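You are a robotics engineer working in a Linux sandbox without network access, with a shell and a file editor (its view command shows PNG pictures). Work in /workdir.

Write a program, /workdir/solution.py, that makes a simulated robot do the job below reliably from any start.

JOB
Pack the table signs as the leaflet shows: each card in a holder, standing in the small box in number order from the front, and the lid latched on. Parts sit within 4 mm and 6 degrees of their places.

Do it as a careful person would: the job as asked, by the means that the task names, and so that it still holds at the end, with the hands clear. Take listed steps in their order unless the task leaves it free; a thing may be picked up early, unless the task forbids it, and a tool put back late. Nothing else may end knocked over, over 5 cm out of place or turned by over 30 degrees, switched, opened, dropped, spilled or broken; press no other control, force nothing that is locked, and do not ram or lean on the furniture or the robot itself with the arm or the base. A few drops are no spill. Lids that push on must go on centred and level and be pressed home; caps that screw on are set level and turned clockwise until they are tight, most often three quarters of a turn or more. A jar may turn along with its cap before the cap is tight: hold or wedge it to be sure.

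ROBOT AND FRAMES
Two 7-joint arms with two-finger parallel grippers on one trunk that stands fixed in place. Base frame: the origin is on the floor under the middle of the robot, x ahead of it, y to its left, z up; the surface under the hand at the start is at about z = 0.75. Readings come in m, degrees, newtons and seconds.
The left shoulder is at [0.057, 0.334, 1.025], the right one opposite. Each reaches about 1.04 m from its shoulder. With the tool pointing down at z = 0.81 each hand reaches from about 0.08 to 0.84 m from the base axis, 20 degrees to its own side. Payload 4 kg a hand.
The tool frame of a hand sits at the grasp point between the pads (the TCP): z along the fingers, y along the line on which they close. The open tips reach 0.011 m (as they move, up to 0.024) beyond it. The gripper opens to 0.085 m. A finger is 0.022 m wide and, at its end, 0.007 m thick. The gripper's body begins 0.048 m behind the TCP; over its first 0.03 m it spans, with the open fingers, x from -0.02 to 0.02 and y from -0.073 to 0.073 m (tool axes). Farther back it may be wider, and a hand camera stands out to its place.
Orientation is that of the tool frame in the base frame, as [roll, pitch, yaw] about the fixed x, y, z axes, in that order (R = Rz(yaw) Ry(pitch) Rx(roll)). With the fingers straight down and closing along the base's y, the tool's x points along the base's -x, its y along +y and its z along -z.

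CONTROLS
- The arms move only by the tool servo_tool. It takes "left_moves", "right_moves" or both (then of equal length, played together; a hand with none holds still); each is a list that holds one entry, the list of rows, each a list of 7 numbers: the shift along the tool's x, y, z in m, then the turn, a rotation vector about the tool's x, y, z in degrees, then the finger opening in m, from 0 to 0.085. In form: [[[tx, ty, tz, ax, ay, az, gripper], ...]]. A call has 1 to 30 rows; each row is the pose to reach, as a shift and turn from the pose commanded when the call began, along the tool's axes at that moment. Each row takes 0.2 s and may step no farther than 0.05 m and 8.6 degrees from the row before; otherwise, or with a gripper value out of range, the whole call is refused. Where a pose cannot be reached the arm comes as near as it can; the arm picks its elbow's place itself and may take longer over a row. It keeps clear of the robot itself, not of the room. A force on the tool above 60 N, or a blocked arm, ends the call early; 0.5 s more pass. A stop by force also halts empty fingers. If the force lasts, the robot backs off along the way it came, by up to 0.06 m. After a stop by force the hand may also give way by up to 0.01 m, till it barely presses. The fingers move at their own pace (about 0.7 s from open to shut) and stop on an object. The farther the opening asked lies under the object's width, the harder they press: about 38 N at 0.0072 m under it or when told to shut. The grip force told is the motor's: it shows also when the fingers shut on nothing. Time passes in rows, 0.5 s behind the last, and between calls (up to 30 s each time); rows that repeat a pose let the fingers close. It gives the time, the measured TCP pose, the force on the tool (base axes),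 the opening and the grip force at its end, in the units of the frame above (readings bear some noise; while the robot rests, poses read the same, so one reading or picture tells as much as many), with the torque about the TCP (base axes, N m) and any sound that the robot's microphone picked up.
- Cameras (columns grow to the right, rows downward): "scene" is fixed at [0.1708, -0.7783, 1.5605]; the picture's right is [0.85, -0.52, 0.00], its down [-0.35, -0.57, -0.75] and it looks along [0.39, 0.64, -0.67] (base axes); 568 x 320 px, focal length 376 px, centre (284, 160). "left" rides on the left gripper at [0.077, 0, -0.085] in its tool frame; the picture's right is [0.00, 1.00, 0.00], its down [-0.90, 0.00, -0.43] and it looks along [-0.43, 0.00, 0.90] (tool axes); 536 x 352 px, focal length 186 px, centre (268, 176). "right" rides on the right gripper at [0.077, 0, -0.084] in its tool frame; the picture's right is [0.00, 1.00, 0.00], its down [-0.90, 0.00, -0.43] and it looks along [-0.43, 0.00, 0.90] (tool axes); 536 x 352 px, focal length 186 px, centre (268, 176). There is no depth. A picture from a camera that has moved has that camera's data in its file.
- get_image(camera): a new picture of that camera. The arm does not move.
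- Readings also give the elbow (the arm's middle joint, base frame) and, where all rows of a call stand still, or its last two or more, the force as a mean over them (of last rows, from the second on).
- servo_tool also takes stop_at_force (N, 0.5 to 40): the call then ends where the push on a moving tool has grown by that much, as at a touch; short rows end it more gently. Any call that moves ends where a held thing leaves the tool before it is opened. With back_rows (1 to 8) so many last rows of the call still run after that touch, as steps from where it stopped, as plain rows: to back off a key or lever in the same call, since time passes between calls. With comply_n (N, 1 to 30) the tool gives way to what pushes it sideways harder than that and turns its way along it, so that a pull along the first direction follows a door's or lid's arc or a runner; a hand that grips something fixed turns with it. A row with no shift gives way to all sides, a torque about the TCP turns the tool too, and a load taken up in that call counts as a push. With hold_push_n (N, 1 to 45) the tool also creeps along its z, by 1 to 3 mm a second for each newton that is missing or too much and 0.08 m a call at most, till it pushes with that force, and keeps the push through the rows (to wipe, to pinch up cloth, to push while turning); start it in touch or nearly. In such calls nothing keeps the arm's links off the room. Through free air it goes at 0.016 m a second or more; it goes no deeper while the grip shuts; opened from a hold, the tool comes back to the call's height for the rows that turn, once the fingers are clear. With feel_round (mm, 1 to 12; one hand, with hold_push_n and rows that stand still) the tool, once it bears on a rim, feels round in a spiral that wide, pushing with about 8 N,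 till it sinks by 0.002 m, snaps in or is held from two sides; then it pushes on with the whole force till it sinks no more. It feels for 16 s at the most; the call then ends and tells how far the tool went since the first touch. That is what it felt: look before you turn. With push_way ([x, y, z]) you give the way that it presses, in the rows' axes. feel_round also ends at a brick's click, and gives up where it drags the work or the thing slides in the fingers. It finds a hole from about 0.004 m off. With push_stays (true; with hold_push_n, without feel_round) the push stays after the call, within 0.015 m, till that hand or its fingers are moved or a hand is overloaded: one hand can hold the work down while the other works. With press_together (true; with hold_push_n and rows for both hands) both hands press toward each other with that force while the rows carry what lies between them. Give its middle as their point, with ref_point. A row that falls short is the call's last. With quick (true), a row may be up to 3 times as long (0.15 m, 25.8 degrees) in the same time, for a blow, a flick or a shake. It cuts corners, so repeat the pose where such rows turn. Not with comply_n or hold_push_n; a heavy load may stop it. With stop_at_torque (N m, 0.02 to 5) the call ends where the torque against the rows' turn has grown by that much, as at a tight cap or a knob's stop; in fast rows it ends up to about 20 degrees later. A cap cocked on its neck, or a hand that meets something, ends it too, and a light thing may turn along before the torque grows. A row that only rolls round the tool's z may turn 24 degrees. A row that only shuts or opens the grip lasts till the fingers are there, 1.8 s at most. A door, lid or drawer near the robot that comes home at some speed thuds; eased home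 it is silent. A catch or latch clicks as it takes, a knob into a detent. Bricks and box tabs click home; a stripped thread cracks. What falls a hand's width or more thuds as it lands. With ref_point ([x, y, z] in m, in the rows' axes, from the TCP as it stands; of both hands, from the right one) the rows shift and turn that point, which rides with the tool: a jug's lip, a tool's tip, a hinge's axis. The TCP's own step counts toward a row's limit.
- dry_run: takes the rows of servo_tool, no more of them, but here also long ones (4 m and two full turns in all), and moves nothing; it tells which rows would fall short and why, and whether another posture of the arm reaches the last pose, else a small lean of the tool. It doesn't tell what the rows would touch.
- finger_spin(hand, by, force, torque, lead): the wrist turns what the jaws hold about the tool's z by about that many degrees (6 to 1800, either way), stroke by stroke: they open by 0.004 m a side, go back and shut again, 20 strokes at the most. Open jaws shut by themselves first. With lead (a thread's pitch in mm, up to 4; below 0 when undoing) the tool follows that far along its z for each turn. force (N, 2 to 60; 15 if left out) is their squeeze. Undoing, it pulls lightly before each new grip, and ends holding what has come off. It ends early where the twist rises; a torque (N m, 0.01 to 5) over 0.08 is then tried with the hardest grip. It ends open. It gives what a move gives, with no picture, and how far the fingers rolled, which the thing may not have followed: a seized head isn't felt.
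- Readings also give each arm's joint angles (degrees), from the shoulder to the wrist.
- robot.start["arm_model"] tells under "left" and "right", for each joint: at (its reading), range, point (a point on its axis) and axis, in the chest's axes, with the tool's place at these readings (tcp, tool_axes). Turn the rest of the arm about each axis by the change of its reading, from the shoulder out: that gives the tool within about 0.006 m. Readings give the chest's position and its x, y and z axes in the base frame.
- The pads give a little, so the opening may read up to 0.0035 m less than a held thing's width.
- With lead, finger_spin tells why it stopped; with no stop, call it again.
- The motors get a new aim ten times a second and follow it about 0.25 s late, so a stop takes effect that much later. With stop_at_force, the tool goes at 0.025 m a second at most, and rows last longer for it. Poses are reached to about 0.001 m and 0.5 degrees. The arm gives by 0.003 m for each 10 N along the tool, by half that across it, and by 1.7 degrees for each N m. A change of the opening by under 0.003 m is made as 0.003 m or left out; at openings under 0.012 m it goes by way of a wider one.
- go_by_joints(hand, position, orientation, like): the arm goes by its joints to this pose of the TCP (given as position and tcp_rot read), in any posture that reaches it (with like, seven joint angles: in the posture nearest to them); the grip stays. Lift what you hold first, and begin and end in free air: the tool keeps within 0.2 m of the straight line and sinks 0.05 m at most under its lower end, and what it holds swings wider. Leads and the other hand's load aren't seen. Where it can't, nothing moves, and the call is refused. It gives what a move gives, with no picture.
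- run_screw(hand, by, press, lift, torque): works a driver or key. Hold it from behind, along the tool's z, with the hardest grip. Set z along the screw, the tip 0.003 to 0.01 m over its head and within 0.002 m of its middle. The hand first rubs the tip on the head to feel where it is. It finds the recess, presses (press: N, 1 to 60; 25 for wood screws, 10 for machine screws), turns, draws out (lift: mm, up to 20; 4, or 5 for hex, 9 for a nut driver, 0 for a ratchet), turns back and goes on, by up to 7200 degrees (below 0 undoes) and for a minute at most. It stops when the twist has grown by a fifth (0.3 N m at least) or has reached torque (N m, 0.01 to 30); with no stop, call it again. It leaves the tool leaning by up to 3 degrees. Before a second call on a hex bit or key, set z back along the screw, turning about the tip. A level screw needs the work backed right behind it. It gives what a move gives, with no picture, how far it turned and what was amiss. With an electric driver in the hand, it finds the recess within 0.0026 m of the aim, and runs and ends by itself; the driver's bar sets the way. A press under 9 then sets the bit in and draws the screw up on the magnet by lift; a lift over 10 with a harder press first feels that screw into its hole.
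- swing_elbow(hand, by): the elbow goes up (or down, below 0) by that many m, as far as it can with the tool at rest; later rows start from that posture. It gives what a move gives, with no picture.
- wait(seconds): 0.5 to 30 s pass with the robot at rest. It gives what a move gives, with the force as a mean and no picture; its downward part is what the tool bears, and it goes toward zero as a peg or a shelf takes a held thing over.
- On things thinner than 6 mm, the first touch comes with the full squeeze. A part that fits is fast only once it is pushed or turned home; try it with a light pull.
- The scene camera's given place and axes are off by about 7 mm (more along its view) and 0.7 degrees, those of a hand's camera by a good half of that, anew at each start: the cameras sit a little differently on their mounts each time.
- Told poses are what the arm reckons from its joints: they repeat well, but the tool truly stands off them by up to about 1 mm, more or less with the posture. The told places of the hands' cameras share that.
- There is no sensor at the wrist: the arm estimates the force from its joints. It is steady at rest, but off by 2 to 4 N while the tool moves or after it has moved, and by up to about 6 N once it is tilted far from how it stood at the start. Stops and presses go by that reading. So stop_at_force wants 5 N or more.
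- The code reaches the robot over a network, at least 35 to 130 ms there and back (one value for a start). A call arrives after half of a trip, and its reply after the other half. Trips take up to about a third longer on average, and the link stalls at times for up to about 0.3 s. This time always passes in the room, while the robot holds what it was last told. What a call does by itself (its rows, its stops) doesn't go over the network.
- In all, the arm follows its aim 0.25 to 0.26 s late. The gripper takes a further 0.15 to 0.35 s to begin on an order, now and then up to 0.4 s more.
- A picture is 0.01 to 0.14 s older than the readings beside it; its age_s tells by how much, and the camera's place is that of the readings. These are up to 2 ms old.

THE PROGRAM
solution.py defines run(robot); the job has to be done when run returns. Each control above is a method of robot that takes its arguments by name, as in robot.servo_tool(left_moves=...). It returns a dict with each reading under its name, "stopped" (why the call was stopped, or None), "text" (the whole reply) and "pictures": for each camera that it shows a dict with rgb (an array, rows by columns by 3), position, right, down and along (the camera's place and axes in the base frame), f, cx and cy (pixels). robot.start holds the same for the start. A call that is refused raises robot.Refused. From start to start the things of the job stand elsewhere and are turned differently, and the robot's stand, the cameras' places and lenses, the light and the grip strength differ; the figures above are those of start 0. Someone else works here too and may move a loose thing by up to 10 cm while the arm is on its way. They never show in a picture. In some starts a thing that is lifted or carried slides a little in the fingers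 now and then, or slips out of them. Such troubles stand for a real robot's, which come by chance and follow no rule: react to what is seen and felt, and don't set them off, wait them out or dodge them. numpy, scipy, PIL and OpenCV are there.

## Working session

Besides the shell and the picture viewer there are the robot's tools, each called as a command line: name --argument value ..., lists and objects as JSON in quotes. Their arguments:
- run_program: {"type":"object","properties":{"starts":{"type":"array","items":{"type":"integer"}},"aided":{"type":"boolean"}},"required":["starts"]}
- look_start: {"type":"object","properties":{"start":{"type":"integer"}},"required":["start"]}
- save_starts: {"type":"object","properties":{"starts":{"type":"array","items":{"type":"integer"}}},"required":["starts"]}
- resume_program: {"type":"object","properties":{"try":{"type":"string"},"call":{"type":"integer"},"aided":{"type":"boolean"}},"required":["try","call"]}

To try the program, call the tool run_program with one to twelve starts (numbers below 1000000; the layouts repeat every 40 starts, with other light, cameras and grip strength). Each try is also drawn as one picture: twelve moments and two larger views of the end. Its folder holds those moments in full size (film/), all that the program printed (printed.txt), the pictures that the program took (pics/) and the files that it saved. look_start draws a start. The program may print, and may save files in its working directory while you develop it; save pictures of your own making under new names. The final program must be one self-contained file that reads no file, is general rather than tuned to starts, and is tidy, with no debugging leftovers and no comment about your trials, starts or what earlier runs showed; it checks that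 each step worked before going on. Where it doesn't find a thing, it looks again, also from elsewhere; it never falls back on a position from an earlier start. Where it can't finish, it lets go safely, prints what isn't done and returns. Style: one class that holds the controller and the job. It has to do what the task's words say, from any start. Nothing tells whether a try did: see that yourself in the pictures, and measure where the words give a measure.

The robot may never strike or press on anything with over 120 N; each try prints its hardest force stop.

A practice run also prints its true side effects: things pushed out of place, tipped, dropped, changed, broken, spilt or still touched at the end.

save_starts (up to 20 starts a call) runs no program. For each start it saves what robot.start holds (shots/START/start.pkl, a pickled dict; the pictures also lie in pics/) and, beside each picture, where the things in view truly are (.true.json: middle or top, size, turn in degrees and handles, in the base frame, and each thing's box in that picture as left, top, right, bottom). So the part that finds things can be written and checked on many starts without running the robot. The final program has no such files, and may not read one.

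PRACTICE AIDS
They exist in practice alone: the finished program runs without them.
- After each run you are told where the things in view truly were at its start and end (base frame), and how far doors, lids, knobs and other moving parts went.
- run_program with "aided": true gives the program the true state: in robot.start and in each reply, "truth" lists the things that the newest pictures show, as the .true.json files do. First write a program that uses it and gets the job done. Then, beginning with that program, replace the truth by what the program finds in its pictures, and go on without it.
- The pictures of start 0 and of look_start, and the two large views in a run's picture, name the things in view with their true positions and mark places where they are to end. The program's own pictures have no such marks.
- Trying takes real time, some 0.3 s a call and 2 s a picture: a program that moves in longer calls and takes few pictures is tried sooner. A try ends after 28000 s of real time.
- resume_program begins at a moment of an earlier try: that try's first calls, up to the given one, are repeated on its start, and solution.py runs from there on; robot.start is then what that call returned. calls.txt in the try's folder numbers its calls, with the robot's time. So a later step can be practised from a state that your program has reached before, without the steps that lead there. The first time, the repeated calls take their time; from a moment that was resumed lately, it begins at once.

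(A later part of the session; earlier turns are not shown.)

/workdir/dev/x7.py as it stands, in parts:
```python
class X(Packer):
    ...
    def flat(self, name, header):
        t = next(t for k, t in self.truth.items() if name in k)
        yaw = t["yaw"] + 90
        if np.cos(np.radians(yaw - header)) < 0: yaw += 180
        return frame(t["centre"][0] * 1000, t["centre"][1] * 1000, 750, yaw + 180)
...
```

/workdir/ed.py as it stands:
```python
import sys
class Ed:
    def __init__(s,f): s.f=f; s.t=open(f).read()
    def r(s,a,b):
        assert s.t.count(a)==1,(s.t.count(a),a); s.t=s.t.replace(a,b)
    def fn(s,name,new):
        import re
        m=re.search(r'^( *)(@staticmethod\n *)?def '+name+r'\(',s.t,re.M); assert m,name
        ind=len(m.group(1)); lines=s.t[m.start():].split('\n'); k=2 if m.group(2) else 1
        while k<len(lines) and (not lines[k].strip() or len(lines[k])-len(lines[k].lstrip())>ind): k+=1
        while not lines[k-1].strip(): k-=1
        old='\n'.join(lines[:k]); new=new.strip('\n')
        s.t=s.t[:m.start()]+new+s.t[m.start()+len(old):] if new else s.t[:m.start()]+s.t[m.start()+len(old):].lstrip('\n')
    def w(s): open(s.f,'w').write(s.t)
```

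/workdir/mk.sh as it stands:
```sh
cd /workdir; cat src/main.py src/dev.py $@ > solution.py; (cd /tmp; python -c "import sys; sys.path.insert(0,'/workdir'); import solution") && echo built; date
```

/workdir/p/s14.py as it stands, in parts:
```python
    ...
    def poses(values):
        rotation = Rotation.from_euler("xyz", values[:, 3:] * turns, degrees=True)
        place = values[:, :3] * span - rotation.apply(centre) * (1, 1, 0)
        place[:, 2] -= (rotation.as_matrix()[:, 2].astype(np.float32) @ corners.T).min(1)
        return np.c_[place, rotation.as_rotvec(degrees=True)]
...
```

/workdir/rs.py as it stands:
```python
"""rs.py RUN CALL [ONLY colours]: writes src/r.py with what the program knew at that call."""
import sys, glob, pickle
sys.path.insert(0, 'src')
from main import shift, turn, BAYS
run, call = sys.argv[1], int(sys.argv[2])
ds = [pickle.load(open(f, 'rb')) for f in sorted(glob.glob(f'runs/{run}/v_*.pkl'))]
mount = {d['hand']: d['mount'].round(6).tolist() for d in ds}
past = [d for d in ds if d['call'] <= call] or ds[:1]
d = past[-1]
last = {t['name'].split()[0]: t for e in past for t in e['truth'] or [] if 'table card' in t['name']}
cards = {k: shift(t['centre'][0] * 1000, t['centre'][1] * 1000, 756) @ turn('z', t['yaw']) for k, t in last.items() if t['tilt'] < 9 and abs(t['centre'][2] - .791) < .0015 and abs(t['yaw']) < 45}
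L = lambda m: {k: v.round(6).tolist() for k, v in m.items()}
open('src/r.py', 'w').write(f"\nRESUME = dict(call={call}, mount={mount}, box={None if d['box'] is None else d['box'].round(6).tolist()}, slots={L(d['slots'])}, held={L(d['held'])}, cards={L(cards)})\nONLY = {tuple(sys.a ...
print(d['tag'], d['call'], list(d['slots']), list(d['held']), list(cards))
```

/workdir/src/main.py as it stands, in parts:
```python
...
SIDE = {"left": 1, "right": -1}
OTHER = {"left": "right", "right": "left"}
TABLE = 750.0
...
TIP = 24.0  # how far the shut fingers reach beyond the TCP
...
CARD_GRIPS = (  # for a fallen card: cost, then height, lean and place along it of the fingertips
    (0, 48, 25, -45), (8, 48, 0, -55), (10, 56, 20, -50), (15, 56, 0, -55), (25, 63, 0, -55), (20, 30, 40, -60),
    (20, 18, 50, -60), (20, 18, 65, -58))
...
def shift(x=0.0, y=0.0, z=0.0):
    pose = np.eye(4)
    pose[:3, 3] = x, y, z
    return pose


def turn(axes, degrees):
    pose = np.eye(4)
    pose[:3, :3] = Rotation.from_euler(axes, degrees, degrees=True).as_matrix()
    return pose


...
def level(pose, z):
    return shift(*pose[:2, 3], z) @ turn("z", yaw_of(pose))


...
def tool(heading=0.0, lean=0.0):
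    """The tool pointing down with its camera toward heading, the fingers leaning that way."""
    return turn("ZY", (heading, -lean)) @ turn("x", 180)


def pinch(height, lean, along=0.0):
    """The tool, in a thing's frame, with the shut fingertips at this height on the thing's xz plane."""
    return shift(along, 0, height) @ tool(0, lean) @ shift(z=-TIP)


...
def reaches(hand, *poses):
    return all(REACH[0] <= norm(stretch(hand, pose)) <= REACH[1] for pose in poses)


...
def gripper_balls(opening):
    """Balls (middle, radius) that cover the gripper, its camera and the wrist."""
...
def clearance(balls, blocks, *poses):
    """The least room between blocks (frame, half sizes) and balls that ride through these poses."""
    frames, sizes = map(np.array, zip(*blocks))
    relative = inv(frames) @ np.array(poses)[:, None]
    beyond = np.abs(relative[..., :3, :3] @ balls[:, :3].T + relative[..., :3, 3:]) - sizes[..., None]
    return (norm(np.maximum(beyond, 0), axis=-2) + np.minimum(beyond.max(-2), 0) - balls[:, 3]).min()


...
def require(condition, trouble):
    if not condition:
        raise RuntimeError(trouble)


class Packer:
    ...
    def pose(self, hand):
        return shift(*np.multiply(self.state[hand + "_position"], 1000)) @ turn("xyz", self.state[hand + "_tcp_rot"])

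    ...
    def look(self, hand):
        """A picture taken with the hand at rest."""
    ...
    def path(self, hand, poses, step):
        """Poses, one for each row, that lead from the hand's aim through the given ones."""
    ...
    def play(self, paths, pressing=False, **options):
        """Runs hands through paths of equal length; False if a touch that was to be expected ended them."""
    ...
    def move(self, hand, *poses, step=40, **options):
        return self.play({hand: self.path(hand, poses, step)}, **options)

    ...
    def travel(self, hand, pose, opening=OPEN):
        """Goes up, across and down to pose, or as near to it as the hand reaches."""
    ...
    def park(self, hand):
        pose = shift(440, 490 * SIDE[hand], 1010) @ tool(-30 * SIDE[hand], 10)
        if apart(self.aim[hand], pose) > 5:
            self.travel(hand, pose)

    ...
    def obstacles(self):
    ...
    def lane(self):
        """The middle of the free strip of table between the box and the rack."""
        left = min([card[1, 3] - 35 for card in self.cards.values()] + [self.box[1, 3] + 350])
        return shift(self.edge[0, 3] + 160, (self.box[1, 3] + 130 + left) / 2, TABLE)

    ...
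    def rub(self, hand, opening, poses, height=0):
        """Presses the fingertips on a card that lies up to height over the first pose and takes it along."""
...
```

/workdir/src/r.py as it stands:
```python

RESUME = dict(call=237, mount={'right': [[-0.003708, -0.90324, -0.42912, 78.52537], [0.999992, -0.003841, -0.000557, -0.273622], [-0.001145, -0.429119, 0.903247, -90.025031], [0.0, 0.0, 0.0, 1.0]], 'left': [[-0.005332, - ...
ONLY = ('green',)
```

```bash
cd /workdir && cat > /tmp/e1.py <<'E'
import sys; sys.path.insert(0,'/workdir')
from ed import Ed
e=Ed('/workdir/src/main.py')
e.r('''            way = np.sign((self.lane() - card)[1, 3])
            rim = [card @ shift(x, 0, z) for x, z in ((0, 10), (0, 60), (-60, 35), (60, 35))]
            near = max(rim, key=lambda point: way * point[1, 3])
            start = near if near[2, 3] < TABLE + 9 else max(rim, key=lambda point: point[2, 3] - way * point[1, 3])
            return self.drag_card(start, shift(y=45 * way) @ start, start[2, 3] - TABLE + 6)
''','''            return self.rake(card)
''')
e.fn('rub','''    def rub(self, hand, opening, poses):
        """Presses the fingertips on a flat card and takes it along."""
        self.park(OTHER[hand])
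        self.travel(hand, shift(z=35) @ poses[0], opening)
        self.move(hand, shift(z=-10) @ poses[0], step=5, stop_at_force=6)
        require(self.aim[hand][2, 3] - poses[0][2, 3] < 8, f"something is in the way of the {hand} hand")
        press = {"pressing": True, "hold_push_n": 10, "push_way": (-self.aim[hand][2, :3]).tolist()}
        self.play({hand: [self.aim[hand]] * 3}, **press)
        self.aim[hand] = self.pose(hand)
        rise = self.aim[hand][2, 3] - poses[0][2, 3]
        self.move(hand, *(shift(z=rise) @ pose for pose in poses[1:]), step=15, **press)
        self.aim[hand] = self.pose(hand)
        self.move(hand, shift(z=25) @ self.aim[hand], step=15)
''')
e.fn('drag_card','''    def plan_stroke(self, start, end, leans):
        """The hand, and its poses with the shut fingertips at start and at end."""
        blocks, plans = self.obstacles(), []
        for hand, heading, lean in product(SIDE, (-90, -45, 0), leans):
            tips = shift(z=lean / 6) @ tool(heading * SIDE[hand], lean) @ shift(z=-TIP)
            ends = [shift(*place[:3, 3]) @ tips for place in (start, end)]
            if reaches(hand, *ends):
                plans.append((max(0, 15 - clearance(gripper_balls(0), blocks, *ends)) + 0.1 * lean, hand, ends))
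        require(plans, "no hand can get at the fallen card")
        return min(plans, key=first)[1:]

    def drag_card(self, start, end):
        hand, ends = self.plan_stroke(level(start, TABLE + 2), level(end, TABLE + 2), (0, 20, 35))
        self.rub(hand, 0, ends)
        return hand

    def rake(self, card):
        """Draws a card by its far edge off the thing that it lies on, toward the lane."""
        way = np.sign((self.lane() - card)[1, 3])
        rim = [card @ shift(x, 0, z) for x, z in ((0, 0), (0, 70), (-70, 35), (70, 35))]
        behind = shift(0, -16 * way, -8) @ max(rim, key=lambda point: point[2, 3] - way * point[1, 3])
        behind[2, 3] = max(behind[2, 3], TABLE + 18)
        hand, (start, _) = self.plan_stroke(behind, shift(y=80 * way) @ behind, (0,))
        self.park(OTHER[hand])
        self.travel(hand, shift(z=35) @ start, opening=0)
        self.move(hand, start, step=5, stop_at_force=5)
        self.move(hand, shift(y=80 * way) @ self.aim[hand], step=5, stop_at_force=10)
        self.move(hand, shift(0, -5 * way, 25) @ self.aim[hand], step=15)
''')
e.w()
E
python /tmp/e1.py; cat > src/x11.py <<'E'
class X(Dev):
    def steps(self): return [s for s in super().steps() if s[1] == self.card_seated and s[3] in ONLY]
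    def take_flat_card(self, colour, flat): print("FLAT", flat[:2, 3]); raise KeyboardInterrupt
    def rake(self, card):
        super().rake(card)
        self.rise("left", 950); self.look("left")
        print("raked", [(t["name"][:5], t["centre"], t["tilt"], t["yaw"]) for t in self.state["truth"] if "rack" in t["name"] or ONLY[0] + " table" in t["name"]])
E
python rs.py 061_start17 237 green; sh mk.sh src/r.py src/x11.py
```

```text
measure_card 237 ['blue', 'red', 'yellow', 'green'] [] ['blue']
built
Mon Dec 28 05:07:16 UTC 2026
```

resume_program --try "061_start17" --call 237 --aided true

```text
start 17: the program ran to its end; ended at 568 s after 71 calls; force stops 0; side effects: none; picture: runs/065_start17/film.png
truly, at the start (base frame, m): small clear box middle [0.573, -0.167, 0.797], turned -75.0 degrees; lid with the black handle middle [0.595, -0.46, 0.769], turned -84.0 degrees; acrylic sign holder middle [0.477, 0.143, 0.781], turned -84.0 degrees; red table card middle [0.686, 0.276, 0.791], turned -10.0 degrees; acrylic sign holder middle [0.541, 0.088, 0.781], turned -90.0 degrees; yellow table card middle [0.676, 0.217, 0.791], turned -10.0 degrees; acrylic sign holder middle [0.611, 0.076, 0.781], turned -91.0 degrees; green table card middle [0.691, 0.305, 0.791], turned -10.0 degrees; acrylic sign holder middle [0.694, 0.073, 0.781], turned -109.0 degrees; blue table card middle [0.68, 0.243, 0.791], turned -10.0 degrees; brown kit box left front ear middle [0.467, 0.541, 0.751], turned to -0.0 degrees (shut 90.0, open 0.0); left latch of the small box middle [0.543, -0.057, 0.81], turned to 158.0 degrees (shut 0.0, open 158.0); brown kit box left side middle [0.467, 0.663, 0.751], turned to 0.0 degrees (shut 90.0, open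 0.0); right latch of the small box middle [0.602, -0.276, 0.81], turned to 158.0 degrees (shut 0.0, open 158.0); brown kit box left back ear middle [0.467, 0.786, 0.751], turned to 0.0 degrees (shut 90.0, open 0.0); marker pack middle [0.515, 0.385, 0.759], turned -3.0 degrees
truly, at the end (base frame, m): small clear box middle [0.573, -0.167, 0.797], turned -75.0 degrees; lid with the black handle middle [0.595, -0.46, 0.769], turned -84.0 degrees; acrylic sign holder middle [0.553, -0.172, 0.785], turned -75.0 degrees; red table card middle [0.513, -0.184, 0.793], turned -75.0 degrees; acrylic sign holder middle [0.632, -0.151, 0.785], turned -75.0 degrees; yellow table card middle [0.553, -0.172, 0.793], turned -75.0 degrees; acrylic sign holder middle [0.513, -0.183, 0.785], turned -75.0 degrees; green table card middle [0.633, 0.168, 0.754], turned -8.0 degrees; acrylic sign holder middle [0.593, -0.162, 0.785], turned -75.0 degrees; blue table card middle [0.68, 0.241, 0.791], turned -10.0 degrees; right latch of the small box middle [0.602, -0.277, 0.81], turned to 157.9 degrees (shut 0.0, open 158.0); left latch of the small box middle [0.543, -0.057, 0.81], turned to 157.9 degrees (shut 0.0, open 158.0); table sign leaflet middle [0.806, -0.298, 0.895], turned -91.0 degrees; marker pack middle [0.515, 0.385, 0.759], turned -3.0 degrees; brown kit box inner wall middle [0.59, 0.481, 0.751], turned to -0.0 degrees (shut 90.0, open 0.0); brown kit box wall top middle [0.59, 0.51, 0.751], turned to -0.0 degrees (shut 90.0, open 0.0)
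truly, parts that move: brown kit box left front ear turns from 90 (shut) to 0 (open) degrees: -0 at the start, -0 to -0 on the way, -0 at the end; left latch of the small box turns from 0 (shut) to 158 (open) degrees: 158 at the start, 157.9 to 158 on the way, 157.9 at the end; brown kit box left side turns from 90 (shut) to 0 (open) degrees: 0 at the start, 0 to 0 on the way, 0 at the end; right latch of the small box turns from 0 (shut) to 158 (open) degrees: 158 at the start, 157.9 to 158 on the way, 157.9 at the end; brown kit box left back ear turns from 90 (shut) to 0 (open) degrees: 0 at the start, 0 to 0 on the way, 0 at the end; brown kit box inner wall turns from 90 (shut) to 0 (open) degrees: -0 at the start, -0 to -0 on the way, -0 at the end; brown kit box wall top turns from 90 (shut) to 0 (open) degrees: -0 at the start, -0 to -0 on the way, -0 at the end; brown kit box front wall turns from 90 (shut) to 0 (open) degrees: -0 at the start, -0 to -0 on the way, -0 at the end
  (call 247, picture 0)
  askew 0.82 [151, 323, 14] 69 true [([151, 323, 14], 68)] call 260 picture 6
raked [('green', [0.634, 0.184, 0.764], 68, -11.0), ('card ', [0.682, 0.252, 0.76], 0, -10.0)]
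  (call 271, picture 9)
  askew 0.80 [151, 322, 15] 71 true [([151, 323, 14], 68)] call 284 picture 15
raked [('green', [0.633, 0.168, 0.754], 85, -8.0), ('card ', [0.682, 0.253, 0.76], 0, -10.0)]
  (call 295, picture 18)
FLAT [633.4 168.3]
t 568.3 calls 308 pictures 24
```

```bash
cd /workdir && python rs.py 061_start13 325 blue; sh mk.sh src/r.py src/x11.py
```

```text
take_card 325 ['blue', 'red', 'yellow', 'green'] [] []
built
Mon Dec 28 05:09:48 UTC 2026
```

resume_program --try "061_start13" --call 325 --aided true

```text
start 13: the program ran to its end; ended at 709 s after 72 calls; force stops 0; side effects: none; picture: runs/066_start13/film.png
truly, at the start (base frame, m): small clear box middle [0.638, -0.224, 0.797], turned -98.0 degrees; lid with the black handle middle [0.594, -0.502, 0.769], turned 91.0 degrees; acrylic sign holder middle [0.493, 0.04, 0.781], turned -86.0 degrees; red table card middle [0.682, 0.215, 0.791], turned -5.0 degrees; acrylic sign holder middle [0.595, 0.003, 0.781], turned -93.0 degrees; yellow table card middle [0.677, 0.155, 0.791], turned -5.0 degrees; acrylic sign holder middle [0.678, -0.001, 0.781], turned -85.0 degrees; green table card middle [0.684, 0.245, 0.791], turned -5.0 degrees; acrylic sign holder middle [0.831, 0.019, 0.781], turned -61.0 degrees; blue table card middle [0.679, 0.182, 0.791], turned -5.0 degrees; right latch of the small box middle [0.621, -0.336, 0.81], turned to 158.0 degrees (shut 0.0, open 158.0); brown kit box left side middle [0.517, 0.613, 0.751], turned to 0.0 degrees (shut 90.0, open 0.0); left latch of the small box middle [0.654, -0.112, 0.81], turned to 158.0 degrees (shut 0.0, open 158.0); brown kit box left back ear middle [0.517, 0.736, 0.751], turned to 0.0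 degrees (shut 90.0, open 0.0); brown kit box left front ear middle [0.517, 0.491, 0.751], turned to -0.0 degrees (shut 90.0, open 0.0); brown kit box middle [0.64, 0.613, 0.751], turned 0.0 degrees
truly, at the end (base frame, m): small clear box middle [0.638, -0.224, 0.797], turned -98.0 degrees; lid with the black handle middle [0.594, -0.502, 0.769], turned 91.0 degrees; acrylic sign holder middle [0.617, -0.22, 0.785], turned -98.0 degrees; red table card middle [0.577, -0.214, 0.793], turned -98.0 degrees; acrylic sign holder middle [0.699, -0.233, 0.785], turned -99.0 degrees; yellow table card middle [0.617, -0.221, 0.793], turned 82.0 degrees; acrylic sign holder middle [0.577, -0.215, 0.785], turned -98.0 degrees; green table card middle [0.658, -0.226, 0.793], turned 82.0 degrees; acrylic sign holder middle [0.658, -0.226, 0.785], turned -98.0 degrees; blue table card middle [0.679, 0.093, 0.751], turned -2.0 degrees; right latch of the small box middle [0.621, -0.336, 0.81], turned to 157.8 degrees (shut 0.0, open 158.0); left latch of the small box middle [0.654, -0.111, 0.81], turned to 157.8 degrees (shut 0.0, open 158.0); brown kit box left front ear middle [0.517, 0.491, 0.751], turned to -0.0 degrees (shut 90.0, open 0.0); table sign leaflet middle [0.855, -0.4, 0.895], turned -89.0 degrees; brown kit box left side middle [0.517, 0.613, 0.751], turned to 0.0 degrees (shut 90.0, open 0.0); marker pack middle [0.565, 0.335, 0.759], turned -3.0 degrees
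truly, parts that move: right latch of the small box turns from 0 (shut) to 158 (open) degrees: 158 at the start, 157.8 to 158 on the way, 157.8 at the end; brown kit box left side turns from 90 (shut) to 0 (open) degrees: 0 at the start, 0 to 0 on the way, 0 at the end; left latch of the small box turns from 0 (shut) to 158 (open) degrees: 158 at the start, 157.8 to 158 on the way, 157.8 at the end; brown kit box left back ear turns from 90 (shut) to 0 (open) degrees: 0 at the start, 0 to 0 on the way, 0 at the end; brown kit box left front ear turns from 90 (shut) to 0 (open) degrees: -0 at the start, -0 to -0 on the way, -0 at the end; brown kit box inner wall turns from 90 (shut) to 0 (open) degrees: -0 at the start, -0 to -0 on the way, -0 at the end; brown kit box wall top turns from 90 (shut) to 0 (open) degrees: -0 at the start, -0 to -0 on the way, -0 at the end; brown kit box front wall turns from 90 (shut) to 0 (open) degrees: -0 at the start, -0 to -0 on the way, -0 at the end
  (call 335, picture 0)
  askew 0.78 [-25, 448, 20] 89 true [([-25, 447, 21], 90)] call 348 picture 6
raked [('blue ', [0.679, 0.146, 0.771], 90, 0.0), ('card ', [0.68, 0.2, 0.76], 0, -4.0)]
  (call 360, picture 9)
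  askew 0.81 [-12, 373, 21] 89 true [([-12, 372, 21], 90)] call 373 picture 15
raked [('blue ', [0.679, 0.093, 0.751], 90, -2.0), ('card ', [0.68, 0.2, 0.76], 0, -4.0)]
  (call 384, picture 18)
FLAT [679.   94.4]
t 708.6 calls 397 pictures 24
```

```bash
cd /workdir && grep "call" runs/065_start17/log.txt | cut -c1-150 | head; grep "call" runs/066_start13/log.txt | cut -c1-150 | head; grep rake runs/065_start17/joints.txt | head -12
```

```text
SURVEY call 247 t 434.3 picture 1
    call 263 t 479.1 rake [] stopped in row 6 (left hand): the force on the tool changed by as much
SURVEY call 271 t 490.5 picture 10
SURVEY call 295 t 546.7 picture 19
SURVEY call 335 t 581.1 picture 1
SURVEY call 360 t 636.4 picture 10
SURVEY call 384 t 687.8 picture 19
262 rake [ 5 50 -8 72  7 59 31] [-63  18 -43  99   5  62  49]
263 rake [ 5 51 -8 72  8 57 31] [-63  18 -43  99   5  62  49]
264 rake [13 53 -8 67  7 60 24] [-63  18 -43  99   5  62  49]
265 rake [12 51 -8 66  7 63 24] [-63  18 -43  99   5  62  49]
266 rake [13 45 -9 56  6 79 25] [-63  18 -43  99   5  62  49]
267 rake
286 rake [  3  50 -13  72  12  59  72] [-71  22 -57  98  12  63  42]
287 rake [  3  53 -13  73  12  55  72] [-71  22 -57  98  12  63  42]
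288 rake [ 11  55 -13  68  12  58  65] [-71  22 -57  98  12  63  42]
289 rake [ 10  53 -13  68  12  60  66] [-71  22 -57  98  12  63  42]
290 rake [ 10  46 -14  57  10  79  67] [-71  22 -57  98  12  63  42]
291 rake
```

```bash
cd /workdir && cat > /tmp/e1.py <<'E'
import sys; sys.path.insert(0,'/workdir')
from ed import Ed
e=Ed('/workdir/src/main.py')
e.r('shift(0, -16 * way, -8)','shift(0, -19 * way, -8)')
e.r('''        grips = [(cost, turn("z", end) @ pinch(*grip)) for end in (0, 180) for cost, *grip in CARD_GRIPS]
''','''        crowded = upright[2, 2] < 0.94 and self.attempt % 2  # its top may rest against another card's
        grips = [(cost + crowded * grip[0], turn("z", end) @ pinch(*grip))
                 for end in (0, 180) for cost, *grip in CARD_GRIPS]
''')
e.w()
E
python /tmp/e1.py; sed -i 's/^RANGE = .*/RANGE = (330, 760)/' src/x8.py; sh mk.sh src/x8.py
```

```text
built
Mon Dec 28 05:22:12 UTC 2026
```

run_program --starts '[9,14,20,21,22,23,24,25]' --aided true

```text
start 9: the program ran to its end; ended at 537 s after 238 calls; force stops 0; side effects: none; picture: runs/067_start9/film.png
truly, at the start (base frame, m): small clear box middle [0.571, -0.218, 0.797], turned -82.0 degrees; lid with the black handle middle [0.566, -0.489, 0.769], turned -72.0 degrees; acrylic sign holder middle [0.463, 0.025, 0.781], turned -84.0 degrees; red table card middle [0.685, 0.228, 0.791], turned -15.0 degrees; acrylic sign holder middle [0.541, 0.034, 0.781], turned -103.0 degrees; yellow table card middle [0.669, 0.17, 0.791], turned -15.0 degrees; acrylic sign holder middle [0.622, 0.016, 0.781], turned -95.0 degrees; green table card middle [0.693, 0.257, 0.791], turned -15.0 degrees; acrylic sign holder middle [0.785, -0.019, 0.781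], turned -82.0 degrees; blue table card middle [0.676, 0.195, 0.791], turned -15.0 degrees; left latch of the small box middle [0.556, -0.105, 0.81], turned to 158.0 degrees (shut 0.0, open 158.0); right latch of the small box middle [0.586, -0.33, 0.81], turned to 158.0 degrees (shut 0.0, open 158.0); marker pack middle [0.515, 0.335, 0.759], turned -3.0 degrees; card rack middle [0.681, 0.211, 0.76], turned -15.0 degrees
truly, at the end (base frame, m): small clear box middle [0.571, -0.218, 0.797], turned -82.0 degrees; lid with the black handle middle [0.566, -0.489, 0.769], turned -72.0 degrees; acrylic sign holder middle [0.551, -0.22, 0.785], turned -82.0 degrees; red table card middle [0.555, -0.238, 0.82], turned 8.0 degrees; acrylic sign holder middle [0.632, -0.21, 0.785], turned -82.0 degrees; yellow table card middle [0.669, 0.171, 0.791], turned -16.0 degrees; acrylic sign holder middle [0.51, -0.226, 0.785], turned -82.0 degrees; green table card middle [0.694, 0.258, 0.791], turned -16.0 degrees; acrylic sign holder middle [0.59, -0.215, 0.785], turned -82.0 degrees; blue table card middle [0.678, 0.201, 0.791], turned -16.0 degrees; brown kit box left front ear middle [0.467, 0.491, 0.751], turned to -0.0 degrees (shut 90.0, open 0.0); brown kit box left side middle [0.467, 0.613, 0.751], turned to 0.0 degrees (shut 90.0, open 0.0); right latch of the small box middle [0.586, -0.33, 0.81], turned to 157.9 degrees (shut 0.0, open 158.0); brown kit box front wall middle [0.59, 0.49, 0.751], turned to -0.0 degrees (shut 90.0, open 0.0); brown kit box wall top middle [0.59, 0.46, 0.751], turned to -0.0 degrees (shut 90.0, open 0.0); marker pack middle [0.515, 0.335, 0.759], turned -3.0 degrees
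truly, parts that move: left latch of the small box turns from 0 (shut) to 158 (open) degrees: 158 at the start, 157.9 to 158 on the way, 157.9 at the end; right latch of the small box turns from 0 (shut) to 158 (open) degrees: 158 at the start, 157.9 to 158 on the way, 157.9 at the end; brown kit box inner wall turns from 90 (shut) to 0 (open) degrees: -0 at the start, -0 to -0 on the way, -0 at the end; brown kit box left front ear turns from 90 (shut) to 0 (open) degrees: -0 at the start, -0 to -0 on the way, -0 at the end; brown kit box wall top turns from 90 (shut) to 0 (open) degrees: -0 at the start, -0 to -0 on the way, -0 at the end; brown kit box front wall turns from 90 (shut) to 0 (open) degrees: -0 at the start, -0 to -0 on the way, -0 at the end; brown kit box left side turns from 90 (shut) to 0 (open) degrees: 0 at the start, 0 to 0 on the way, 0 at the end; brown kit box right front ear turns from 90 (shut) to 0 (open) degrees: -0 at the start, -0 to -0 on the way, -0 at the end
  (call 8, picture 0)
DROP red [-31.0, 69.0, 115.0] call 120 picture 30 [([-17.0, -18.0, 70.0], 90, 8)]
Trouble: dropped.
  (call 120, picture 30)
  askew 0.15 [-25, -41, 33] 110 true [([-17, -18, 70], 90)] call 133 picture 36
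Trouble: the red card is not to be seen.
  (call 133, picture 36)
  askew 0.14 [177, 456, 33] 143 true [([-17, -18, 71], 90)] call 146 picture 42
Trouble: the red card is not to be seen.
  (call 146, picture 42)
  askew 0.16 [117, 495, 24] 106 true [([-17, -18, 70], 90)] call 159 picture 48
Trouble: the red card is not to be seen.
  (call 159, picture 48)
  askew 0.15 [116, 501, 28] 118 true [([-17, -18, 70], 90)] call 172 picture 54
Trouble: the red card is not to be seen.
  (call 172, picture 54)
  askew 0.19 [123, 539, 26] 105 true [([-17, -18, 70], 90)] call 185 picture 60
Trouble: the red card is not to be seen.
  (call 185, picture 60)
  askew 0.16 [-55, -20, 55] 102 true [([-17, -18, 70], 90)] call 198 picture 66
Trouble: the red card is not to be seen.
  (call 198, picture 66)
  askew 0.12 [149, 372, 42] 5 true [([-17, -18, 70], 90)] call 211 picture 72
Trouble: the red card is not to be seen.
  (call 211, picture 72)
  askew 0.16 [113, 494, 12] 99 true [([-17, -17, 70], 90)] call 224 picture 78
Trouble: the red card is not to be seen.
  (call 224, picture 78)
  askew 0.17 [115, 493, 21] 76 true [([-17, -17, 70], 90)] call 237 picture 84
Trouble: the red card is not to be seen.
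Not done: the red card is not in its holder, nor is what comes after that.
t 537.4 calls 238 pictures 84

start 14: the program ran to its end; ended at 513 s after 294 calls; force stops 0; side effects: none; picture: runs/067_start14/film.png
truly, at the start (base frame, m): small clear box middle [0.681, -0.114, 0.797], turned -87.0 degrees; lid with the black handle middle [0.662, -0.43, 0.769], turned -95.0 degrees; acrylic sign holder middle [0.543, 0.151, 0.781], turned -89.0 degrees; red table card middle [0.677, 0.314, 0.791], turned -3.0 degrees; acrylic sign holder middle [0.636, 0.097, 0.781], turned -92.0 degrees; yellow table card middle [0.674, 0.254, 0.791], turned -3.0 degrees; acrylic sign holder middle [0.705, 0.134, 0.781], turned -94.0 degrees; green table card middle [0.678, 0.344, 0.791], turned -3.0 degrees; acrylic sign holder middle [0.885, 0.09, 0.781], turned -64.0 degrees; blue table card middle [0.675, 0.28, 0.791], turned -3.0 degrees; card rack middle [0.676, 0.297, 0.76], turned -3.0 degrees; left latch of the small box middle [0.675, -0.001, 0.81], turned to 158.0 degrees (shut 0.0, open 158.0); marker pack middle [0.615, 0.435, 0.759], turned -3.0 degrees; right latch of the small box middle [0.687, -0.228, 0.81], turned to 158.0 degrees (shut 0.0, open 158.0)
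truly, at the end (base frame, m): small clear box middle [0.681, -0.114, 0.797], turned -87.0 degrees; lid with the black handle middle [0.662, -0.43, 0.769], turned -95.0 degrees; acrylic sign holder middle [0.66, -0.115, 0.785], turned -87.0 degrees; red table card middle [0.619, -0.117, 0.793], turned -87.0 degrees; acrylic sign holder middle [0.742, -0.111, 0.785], turned -87.0 degrees; yellow table card middle [0.66, -0.114, 0.793], turned -87.0 degrees; acrylic sign holder middle [0.619, -0.118, 0.785], turned -87.0 degrees; green table card middle [0.701, -0.113, 0.793], turned -87.0 degrees; acrylic sign holder middle [0.701, -0.113, 0.785], turned -87.0 degrees; blue table card middle [0.742, -0.112, 0.793], turned -87.0 degrees; brown kit box left front ear middle [0.567, 0.591, 0.751], turned to -0.0 degrees (shut 90.0, open 0.0); marker pack middle [0.615, 0.435, 0.759], turned -3.0 degrees; brown kit box inner wall middle [0.69, 0.531, 0.751], turned to -0.0 degrees (shut 90.0, open 0.0); brown kit box left side middle [0.567, 0.713, 0.751], turned to 0.0 degrees (shut 90.0, open 0.0); brown kit box wall top middle [0.69, 0.56, 0.751], turned to -0.0 degrees (shut 90.0, open 0.0); brown kit box front wall middle [0.69, 0.59, 0.751], turned to -0.0 degrees (shut 90.0, open 0.0)
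truly, parts that move: left latch of the small box turns from 0 (shut) to 158 (open) degrees: 158 at the start, 157.8 to 158 on the way, 157.8 at the end; right latch of the small box turns from 0 (shut) to 158 (open) degrees: 158 at the start, 157.8 to 158 on the way, 157.8 at the end; brown kit box left front ear turns from 90 (shut) to 0 (open) degrees: -0 at the start, -0 to -0 on the way, -0 at the end; brown kit box inner wall turns from 90 (shut) to 0 (open) degrees: -0 at the start, -0 to -0 on the way, -0 at the end; brown kit box wall top turns from 90 (shut) to 0 (open) degrees: -0 at the start, -0 to -0 on the way, -0 at the end; brown kit box left side turns from 90 (shut) to 0 (open) degrees: 0 at the start, 0 to 0 on the way, 0 at the end; brown kit box front wall turns from 90 (shut) to 0 (open) degrees: -0 at the start, -0 to -0 on the way, -0 at the end
  (call 8, picture 0)
  (call 101, picture 25)
DROP yellow [11.0, 369.0, 48.0] call 172 picture 46 [([11.0, 373.0, 40.0], 6, -3)]
Trouble: dropped.
  (call 172, picture 46)
  askew 0.46 [11, 372, 42] 7 true [([12, 374, 41], 6)] call 185 picture 52
Trouble: the green card has been moved.
  (call 212, picture 60)
  askew 0.38 [22, 467, 42] 15 true [([23, 471, 41], 6)] call 226 picture 66
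DROP green [20.0, 0.0, 79.0] call 246 picture 71 [([22.0, 1.0, 43.0], 0, -87)]
Trouble: dropped.
  (call 246, picture 71)
DROP blue [62.0, 0.0, 80.0] call 280 picture 82 [([63.0, -0.0, 43.0], 0, -87)]
Trouble: dropped.
  (call 280, picture 82)
The signs are packed and the lid is latched.
t 513.3 calls 294 pictures 88

start 20: the program ran to its end; ended at 588 s after 271 calls; force stops 0; side effects: sign card on the floor; picture: runs/067_start20/film.png
truly, at the start (base frame, m): small clear box middle [0.668, -0.178, 0.797], turned -89.0 degrees; lid with the black handle middle [0.654, -0.496, 0.769], turned -128.0 degrees; acrylic sign holder middle [0.551, 0.102, 0.781], turned 115.0 degrees; red table card middle [0.746, 0.229, 0.791], turned -7.0 degrees; acrylic sign holder middle [0.646, 0.052, 0.781], turned -95.0 degrees; yellow table card middle [0.738, 0.17, 0.791], turned -7.0 degrees; acrylic sign holder middle [0.721, 0.033, 0.781], turned -98.0 degrees; green table card middle [0.75, 0.259, 0.791], turned -7.0 degrees; acrylic sign holder middle [0.916, -0.062, 0.781], turned -86.0 degrees; blue table card middle [0.742, 0.196, 0.791], turned -7.0 degrees; right latch of the small box middle [0.669, -0.291, 0.81], turned to 158.0 degrees (shut 0.0, open 158.0); brown kit box left side middle [0.567, 0.613, 0.751], turned to 0.0 degrees (shut 90.0, open 0.0); brown kit box left back ear middle [0.567, 0.736, 0.751], turned to 0.0 degrees (shut 90.0, open 0.0); left latch of the small box middle [0.666, -0.064, 0.81], turned to 158.0 degrees (shut 0.0, open 158.0); brown kit box left front ear middle [0.567, 0.491, 0.751], turned to -0.0 degrees (shut 90.0, open 0.0); brown kit box middle [0.69, 0.613, 0.751], turned 0.0 degrees
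truly, at the end (base frame, m): small clear box middle [0.668, -0.178, 0.797], turned -89.0 degrees; lid with the black handle middle [0.654, -0.496, 0.769], turned -128.0 degrees; acrylic sign holder middle [0.647, -0.176, 0.785], turned 91.0 degrees; red table card middle [0.044, -0.376, 0.001], turned -167.0 degrees; acrylic sign holder middle [0.729, -0.176, 0.785], turned -89.0 degrees; yellow table card middle [0.738, 0.172, 0.791], turned -8.0 degrees; acrylic sign holder middle [0.606, -0.179, 0.785], turned -89.0 degrees; green table card middle [0.75, 0.261, 0.791], turned -8.0 degrees; acrylic sign holder middle [0.687, -0.176, 0.785], turned -89.0 degrees; blue table card middle [0.742, 0.202, 0.791], turned -8.0 degrees; brown kit box left front ear middle [0.567, 0.491, 0.751], turned to -0.0 degrees (shut 90.0, open 0.0); brown kit box left side middle [0.567, 0.613, 0.751], turned to 0.0 degrees (shut 90.0, open 0.0); marker pack middle [0.615, 0.335, 0.759], turned -3.0 degrees; brown kit box front wall middle [0.69, 0.49, 0.751], turned to -0.0 degrees (shut 90.0, open 0.0); brown kit box wall top middle [0.69, 0.46, 0.751], turned to -0.0 degrees (shut 90.0, open 0.0); right latch of the small box middle [0.669, -0.291, 0.81], turned to 157.9 degrees (shut 0.0, open 158.0)
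truly, parts that move: right latch of the small box turns from 0 (shut) to 158 (open) degrees: 158 at the start, 157.9 to 158 on the way, 157.9 at the end; brown kit box left side turns from 90 (shut) to 0 (open) degrees: 0 at the start, 0 to 0 on the way, 0 at the end; brown kit box left back ear turns from 90 (shut) to 0 (open) degrees: 0 at the start, 0 to 0 on the way, 0 at the end; left latch of the small box turns from 0 (shut) to 158 (open) degrees: 158 at the start, 157.9 to 158 on the way, 158 at the end; brown kit box left front ear turns from 90 (shut) to 0 (open) degrees: -0 at the start, -0 to -0 on the way, -0 at the end; brown kit box inner wall turns from 90 (shut) to 0 (open) degrees: -0 at the start, -0 to -0 on the way, -0 at the end; brown kit box wall top turns from 90 (shut) to 0 (open) degrees: -0 at the start, -0 to -0 on the way, -0 at the end; brown kit box front wall turns from 90 (shut) to 0 (open) degrees: -0 at the start, -0 to -0 on the way, -0 at the end
  (call 8, picture 0)
  thud insert_card call 114
Trouble: the left hand lost what it held.
  (call 114, picture 29)
  thud release call 163
  thud release call 164
DROP red [-208.0, -199.0, 298.0] call 166 picture 39 [([-626.0, -190.0, -749.0], 90, -167)]
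Trouble: dropped.
  (call 166, picture 39)
  askew 0.15 [80, 368, 38] 111 true [([-626, -190, -749], 90)] call 179 picture 45
Trouble: the red card is not to be seen.
  (call 179, picture 45)
  askew 0.16 [63, 499, 40] 166 true [([-626, -190, -749], 90)] call 192 picture 51
Trouble: the red card is not to be seen.
  (call 192, picture 51)
  askew 0.17 [77, 349, 34] 20 true [([-626, -190, -749], 90)] call 205 picture 57
Trouble: the red card is not to be seen.
  (call 205, picture 57)
  askew 0.22 [66, 518, 39] 49 true [([-626, -190, -749], 90)] call 218 picture 63
Trouble: the red card is not to be seen.
  (call 218, picture 63)
  askew 0.16 [87, 371, 6] 96 true [([-626, -191, -749], 90)] call 231 picture 69
Trouble: the red card is not to be seen.
  (call 231, picture 69)
  askew 0.15 [74, 349, 40] 2 true [([-626, -190, -749], 90)] call 244 picture 75
Trouble: the red card is not to be seen.
  (call 244, picture 75)
  askew 0.20 [66, 514, 36] 128 true [([-626, -190, -749], 90)] call 257 picture 81
Trouble: the red card is not to be seen.
  (call 257, picture 81)
  askew 0.16 [64, 505, 38] 152 true [([-626, -190, -749], 90)] call 270 picture 87
Trouble: the red card is not to be seen.
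Not done: the red card is not in its holder, nor is what comes after that.
t 588.2 calls 271 pictures 87

start 21: the program ran to its end; ended at 612 s after 327 calls; force stops 0; side effects: none; picture: runs/067_start21/film.png
truly, at the start (base frame, m): small clear box middle [0.66, -0.203, 0.797], turned -97.0 degrees; lid with the black handle middle [0.651, -0.478, 0.769], turned -9.0 degrees; acrylic sign holder middle [0.546, 0.025, 0.781], turned -86.0 degrees; red table card middle [0.756, 0.229, 0.791], turned -22.0 degrees; acrylic sign holder middle [0.622, 0.032, 0.781], turned 99.0 degrees; yellow table card middle [0.734, 0.174, 0.791], turned -22.0 degrees; acrylic sign holder middle [0.713, 0.032, 0.781], turned -100.0 degrees; green table card middle [0.767, 0.257, 0.791], turned -22.0 degrees; acrylic sign holder middle [0.833, 0.032, 0.781], turned -70.0 degrees; blue table card middle [0.743, 0.198, 0.791], turned -22.0 degrees; brown kit box left side middle [0.567, 0.613, 0.751], turned to 0.0 degrees (shut 90.0, open 0.0); brown kit box left back ear middle [0.567, 0.736, 0.751], turned to 0.0 degrees (shut 90.0, open 0.0); brown kit box left front ear middle [0.567, 0.491, 0.751], turned to -0.0 degrees (shut 90.0, open 0.0); right latch of the small box middle [0.646, -0.316, 0.81], turned to 158.0 degrees (shut 0.0, open 158.0); brown kit box middle [0.69, 0.613, 0.751], turned 0.0 degrees; brown kit box left lid wing middle [0.577, 0.858, 0.751], turned to 0.0 degrees (shut 90.0, open 0.0)
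truly, at the end (base frame, m): small clear box middle [0.66, -0.203, 0.797], turned -97.0 degrees; lid with the black handle middle [0.651, -0.478, 0.769], turned -9.0 degrees; acrylic sign holder middle [0.64, -0.2, 0.785], turned -97.0 degrees; red table card middle [0.516, 0.033, 0.751], turned -10.0 degrees; acrylic sign holder middle [0.721, -0.211, 0.785], turned 83.0 degrees; yellow table card middle [0.734, 0.175, 0.791], turned -22.0 degrees; acrylic sign holder middle [0.599, -0.195, 0.785], turned -97.0 degrees; green table card middle [0.768, 0.259, 0.791], turned -22.0 degrees; acrylic sign holder middle [0.68, -0.205, 0.785], turned -97.0 degrees; blue table card middle [0.747, 0.206, 0.791], turned -22.0 degrees; brown kit box left side middle [0.567, 0.613, 0.751], turned to 0.0 degrees (shut 90.0, open 0.0); right latch of the small box middle [0.646, -0.316, 0.81], turned to 157.9 degrees (shut 0.0, open 158.0); marker pack middle [0.615, 0.335, 0.759], turned -3.0 degrees; brown kit box front wall middle [0.69, 0.49, 0.751], turned to -0.0 degrees (shut 90.0, open 0.0); brown kit box wall top middle [0.69, 0.46, 0.751], turned to -0.0 degrees (shut 90.0, open 0.0); brown kit box inner wall middle [0.69, 0.431, 0.751], turned to -0.0 degrees (shut 90.0, open 0.0)
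truly, parts that move: brown kit box left side turns from 90 (shut) to 0 (open) degrees: 0 at the start, 0 to 0 on the way, 0 at the end; brown kit box left back ear turns from 90 (shut) to 0 (open) degrees: 0 at the start, 0 to 0 on the way, 0 at the end; brown kit box left front ear turns from 90 (shut) to 0 (open) degrees: -0 at the start, -0 to -0 on the way, -0 at the end; right latch of the small box turns from 0 (shut) to 158 (open) degrees: 158 at the start, 157.9 to 158 on the way, 157.9 at the end; brown kit box left lid wing turns from 90 (shut) to 0 (open) degrees: 0 at the start, 0 to 0 on the way, 0 at the end; left latch of the small box turns from 0 (shut) to 158 (open) degrees: 158 at the start, 157.9 to 158 on the way, 158 at the end; brown kit box inner wall turns from 90 (shut) to 0 (open) degrees: -0 at the start, -0 to -0 on the way, -0 at the end; brown kit box wall top turns from 90 (shut) to 0 (open) degrees: -0 at the start, -0 to -0 on the way, -0 at the end
  (call 8, picture 0)
DROP red [-61.0, 145.0, 115.0] call 120 picture 30 [([-34.0, 196.0, 1.0], 90, -10)]
Trouble: dropped.
  (call 120, picture 30)
Trouble: something is in the way of the left hand.
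  (call 159, picture 39)
Trouble: something is in the way of the left hand.
  (call 179, picture 46)
Trouble: something is in the way of the left hand.
  (call 199, picture 53)
Trouble: something is in the way of the left hand.
  (call 220, picture 60)
Trouble: something is in the way of the left hand.
  (call 240, picture 67)
Trouble: something is in the way of the left hand.
  (call 261, picture 74)
  MISS survey left [-1.2 -2.7  2.8 -0.5  0.  -0.2] [ 570.  330. 1050.   -0.  -30.  -20.] [-33.  13. -30. 101. -10.  41.  32.] call 264
Trouble: something is in the way of the left hand.
  (call 283, picture 81)
Trouble: something is in the way of the left hand.
  (call 304, picture 88)
  MISS survey left [ 0.6 -2.   3.5 -0.2 -0.3  0.1] [ 505.  350. 1060.   -0.  -22.   -0.] [-44.   8. -44. 103.   7.  50.  -3.] call 307
Trouble: something is in the way of the left hand.
Not done: the red card is not in its holder, nor is what comes after that.
t 611.9 calls 327 pictures 95

start 22: the program ran to its end; ended at 902 s after 440 calls; force stops 0; side effects: none; picture: runs/067_start22/film.png
truly, at the start (base frame, m): small clear box middle [0.699, -0.247, 0.797], turned -91.0 degrees; lid with the black handle middle [0.662, -0.536, 0.769], turned 20.0 degrees; acrylic sign holder middle [0.551, 0.027, 0.781], turned -98.0 degrees; red table card middle [0.727, 0.172, 0.791], turned -20.0 degrees; acrylic sign holder middle [0.651, -0.04, 0.781], turned 94.0 degrees; yellow table card middle [0.707, 0.116, 0.791], turned -20.0 degrees; acrylic sign holder middle [0.728, -0.038, 0.781], turned 90.0 degrees; green table card middle [0.737, 0.2, 0.791], turned -20.0 degrees; acrylic sign holder middle [0.884, -0.118, 0.781], turned -95.0 degrees; blue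 table card middle [0.716, 0.14, 0.791], turned -20.0 degrees; brown kit box left side middle [0.567, 0.563, 0.751], turned to 0.0 degrees (shut 90.0, open 0.0); brown kit box left back ear middle [0.567, 0.686, 0.751], turned to 0.0 degrees (shut 90.0, open 0.0); brown kit box left front ear middle [0.567, 0.441, 0.751], turned to -0.0 degrees (shut 90.0, open 0.0); brown kit box middle [0.69, 0.563, 0.751], turned 0.0 degrees; brown kit box left lid wing middle [0.577, 0.808, 0.751], turned to 0.0 degrees (shut 90.0, open 0.0); brown kit box back wall middle [0.69, 0.686, 0.751], turned to -0.0 degrees (shut 90.0, open 0.0)
truly, at the end (base frame, m): small clear box middle [0.713, -0.227, 0.797], turned -97.0 degrees; lid with the black handle middle [0.662, -0.536, 0.769], turned 20.0 degrees; acrylic sign holder middle [0.692, -0.225, 0.785], turned -97.0 degrees; red table card middle [0.671, -0.221, 0.79], turned -97.0 degrees; acrylic sign holder middle [0.773, -0.236, 0.785], turned 83.0 degrees; yellow table card middle [0.692, -0.224, 0.793], turned -97.0 degrees; acrylic sign holder middle [0.652, -0.221, 0.785], turned 84.0 degrees; green table card middle [0.745, -0.165, 0.843], turned -152.0 degrees; acrylic sign holder middle [0.732, -0.23, 0.785], turned -97.0 degrees; blue table card middle [0.718, 0.143, 0.791], turned -21.0 degrees; brown kit box left front ear middle [0.567, 0.441, 0.751], turned to -0.0 degrees (shut 90.0, open 0.0); brown kit box left side middle [0.567, 0.563, 0.751], turned to 0.0 degrees (shut 90.0, open 0.0); brown kit box left back ear middle [0.567, 0.686, 0.751], turned to 0.0 degrees (shut 90.0, open 0.0); right latch of the small box middle [0.699, -0.34, 0.81], turned to 157.6 degrees (shut 0.0, open 158.0); brown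 kit box front wall middle [0.69, 0.44, 0.751], turned to -0.0 degrees (shut 90.0, open 0.0); brown kit box middle [0.69, 0.563, 0.751], turned 0.0 degrees
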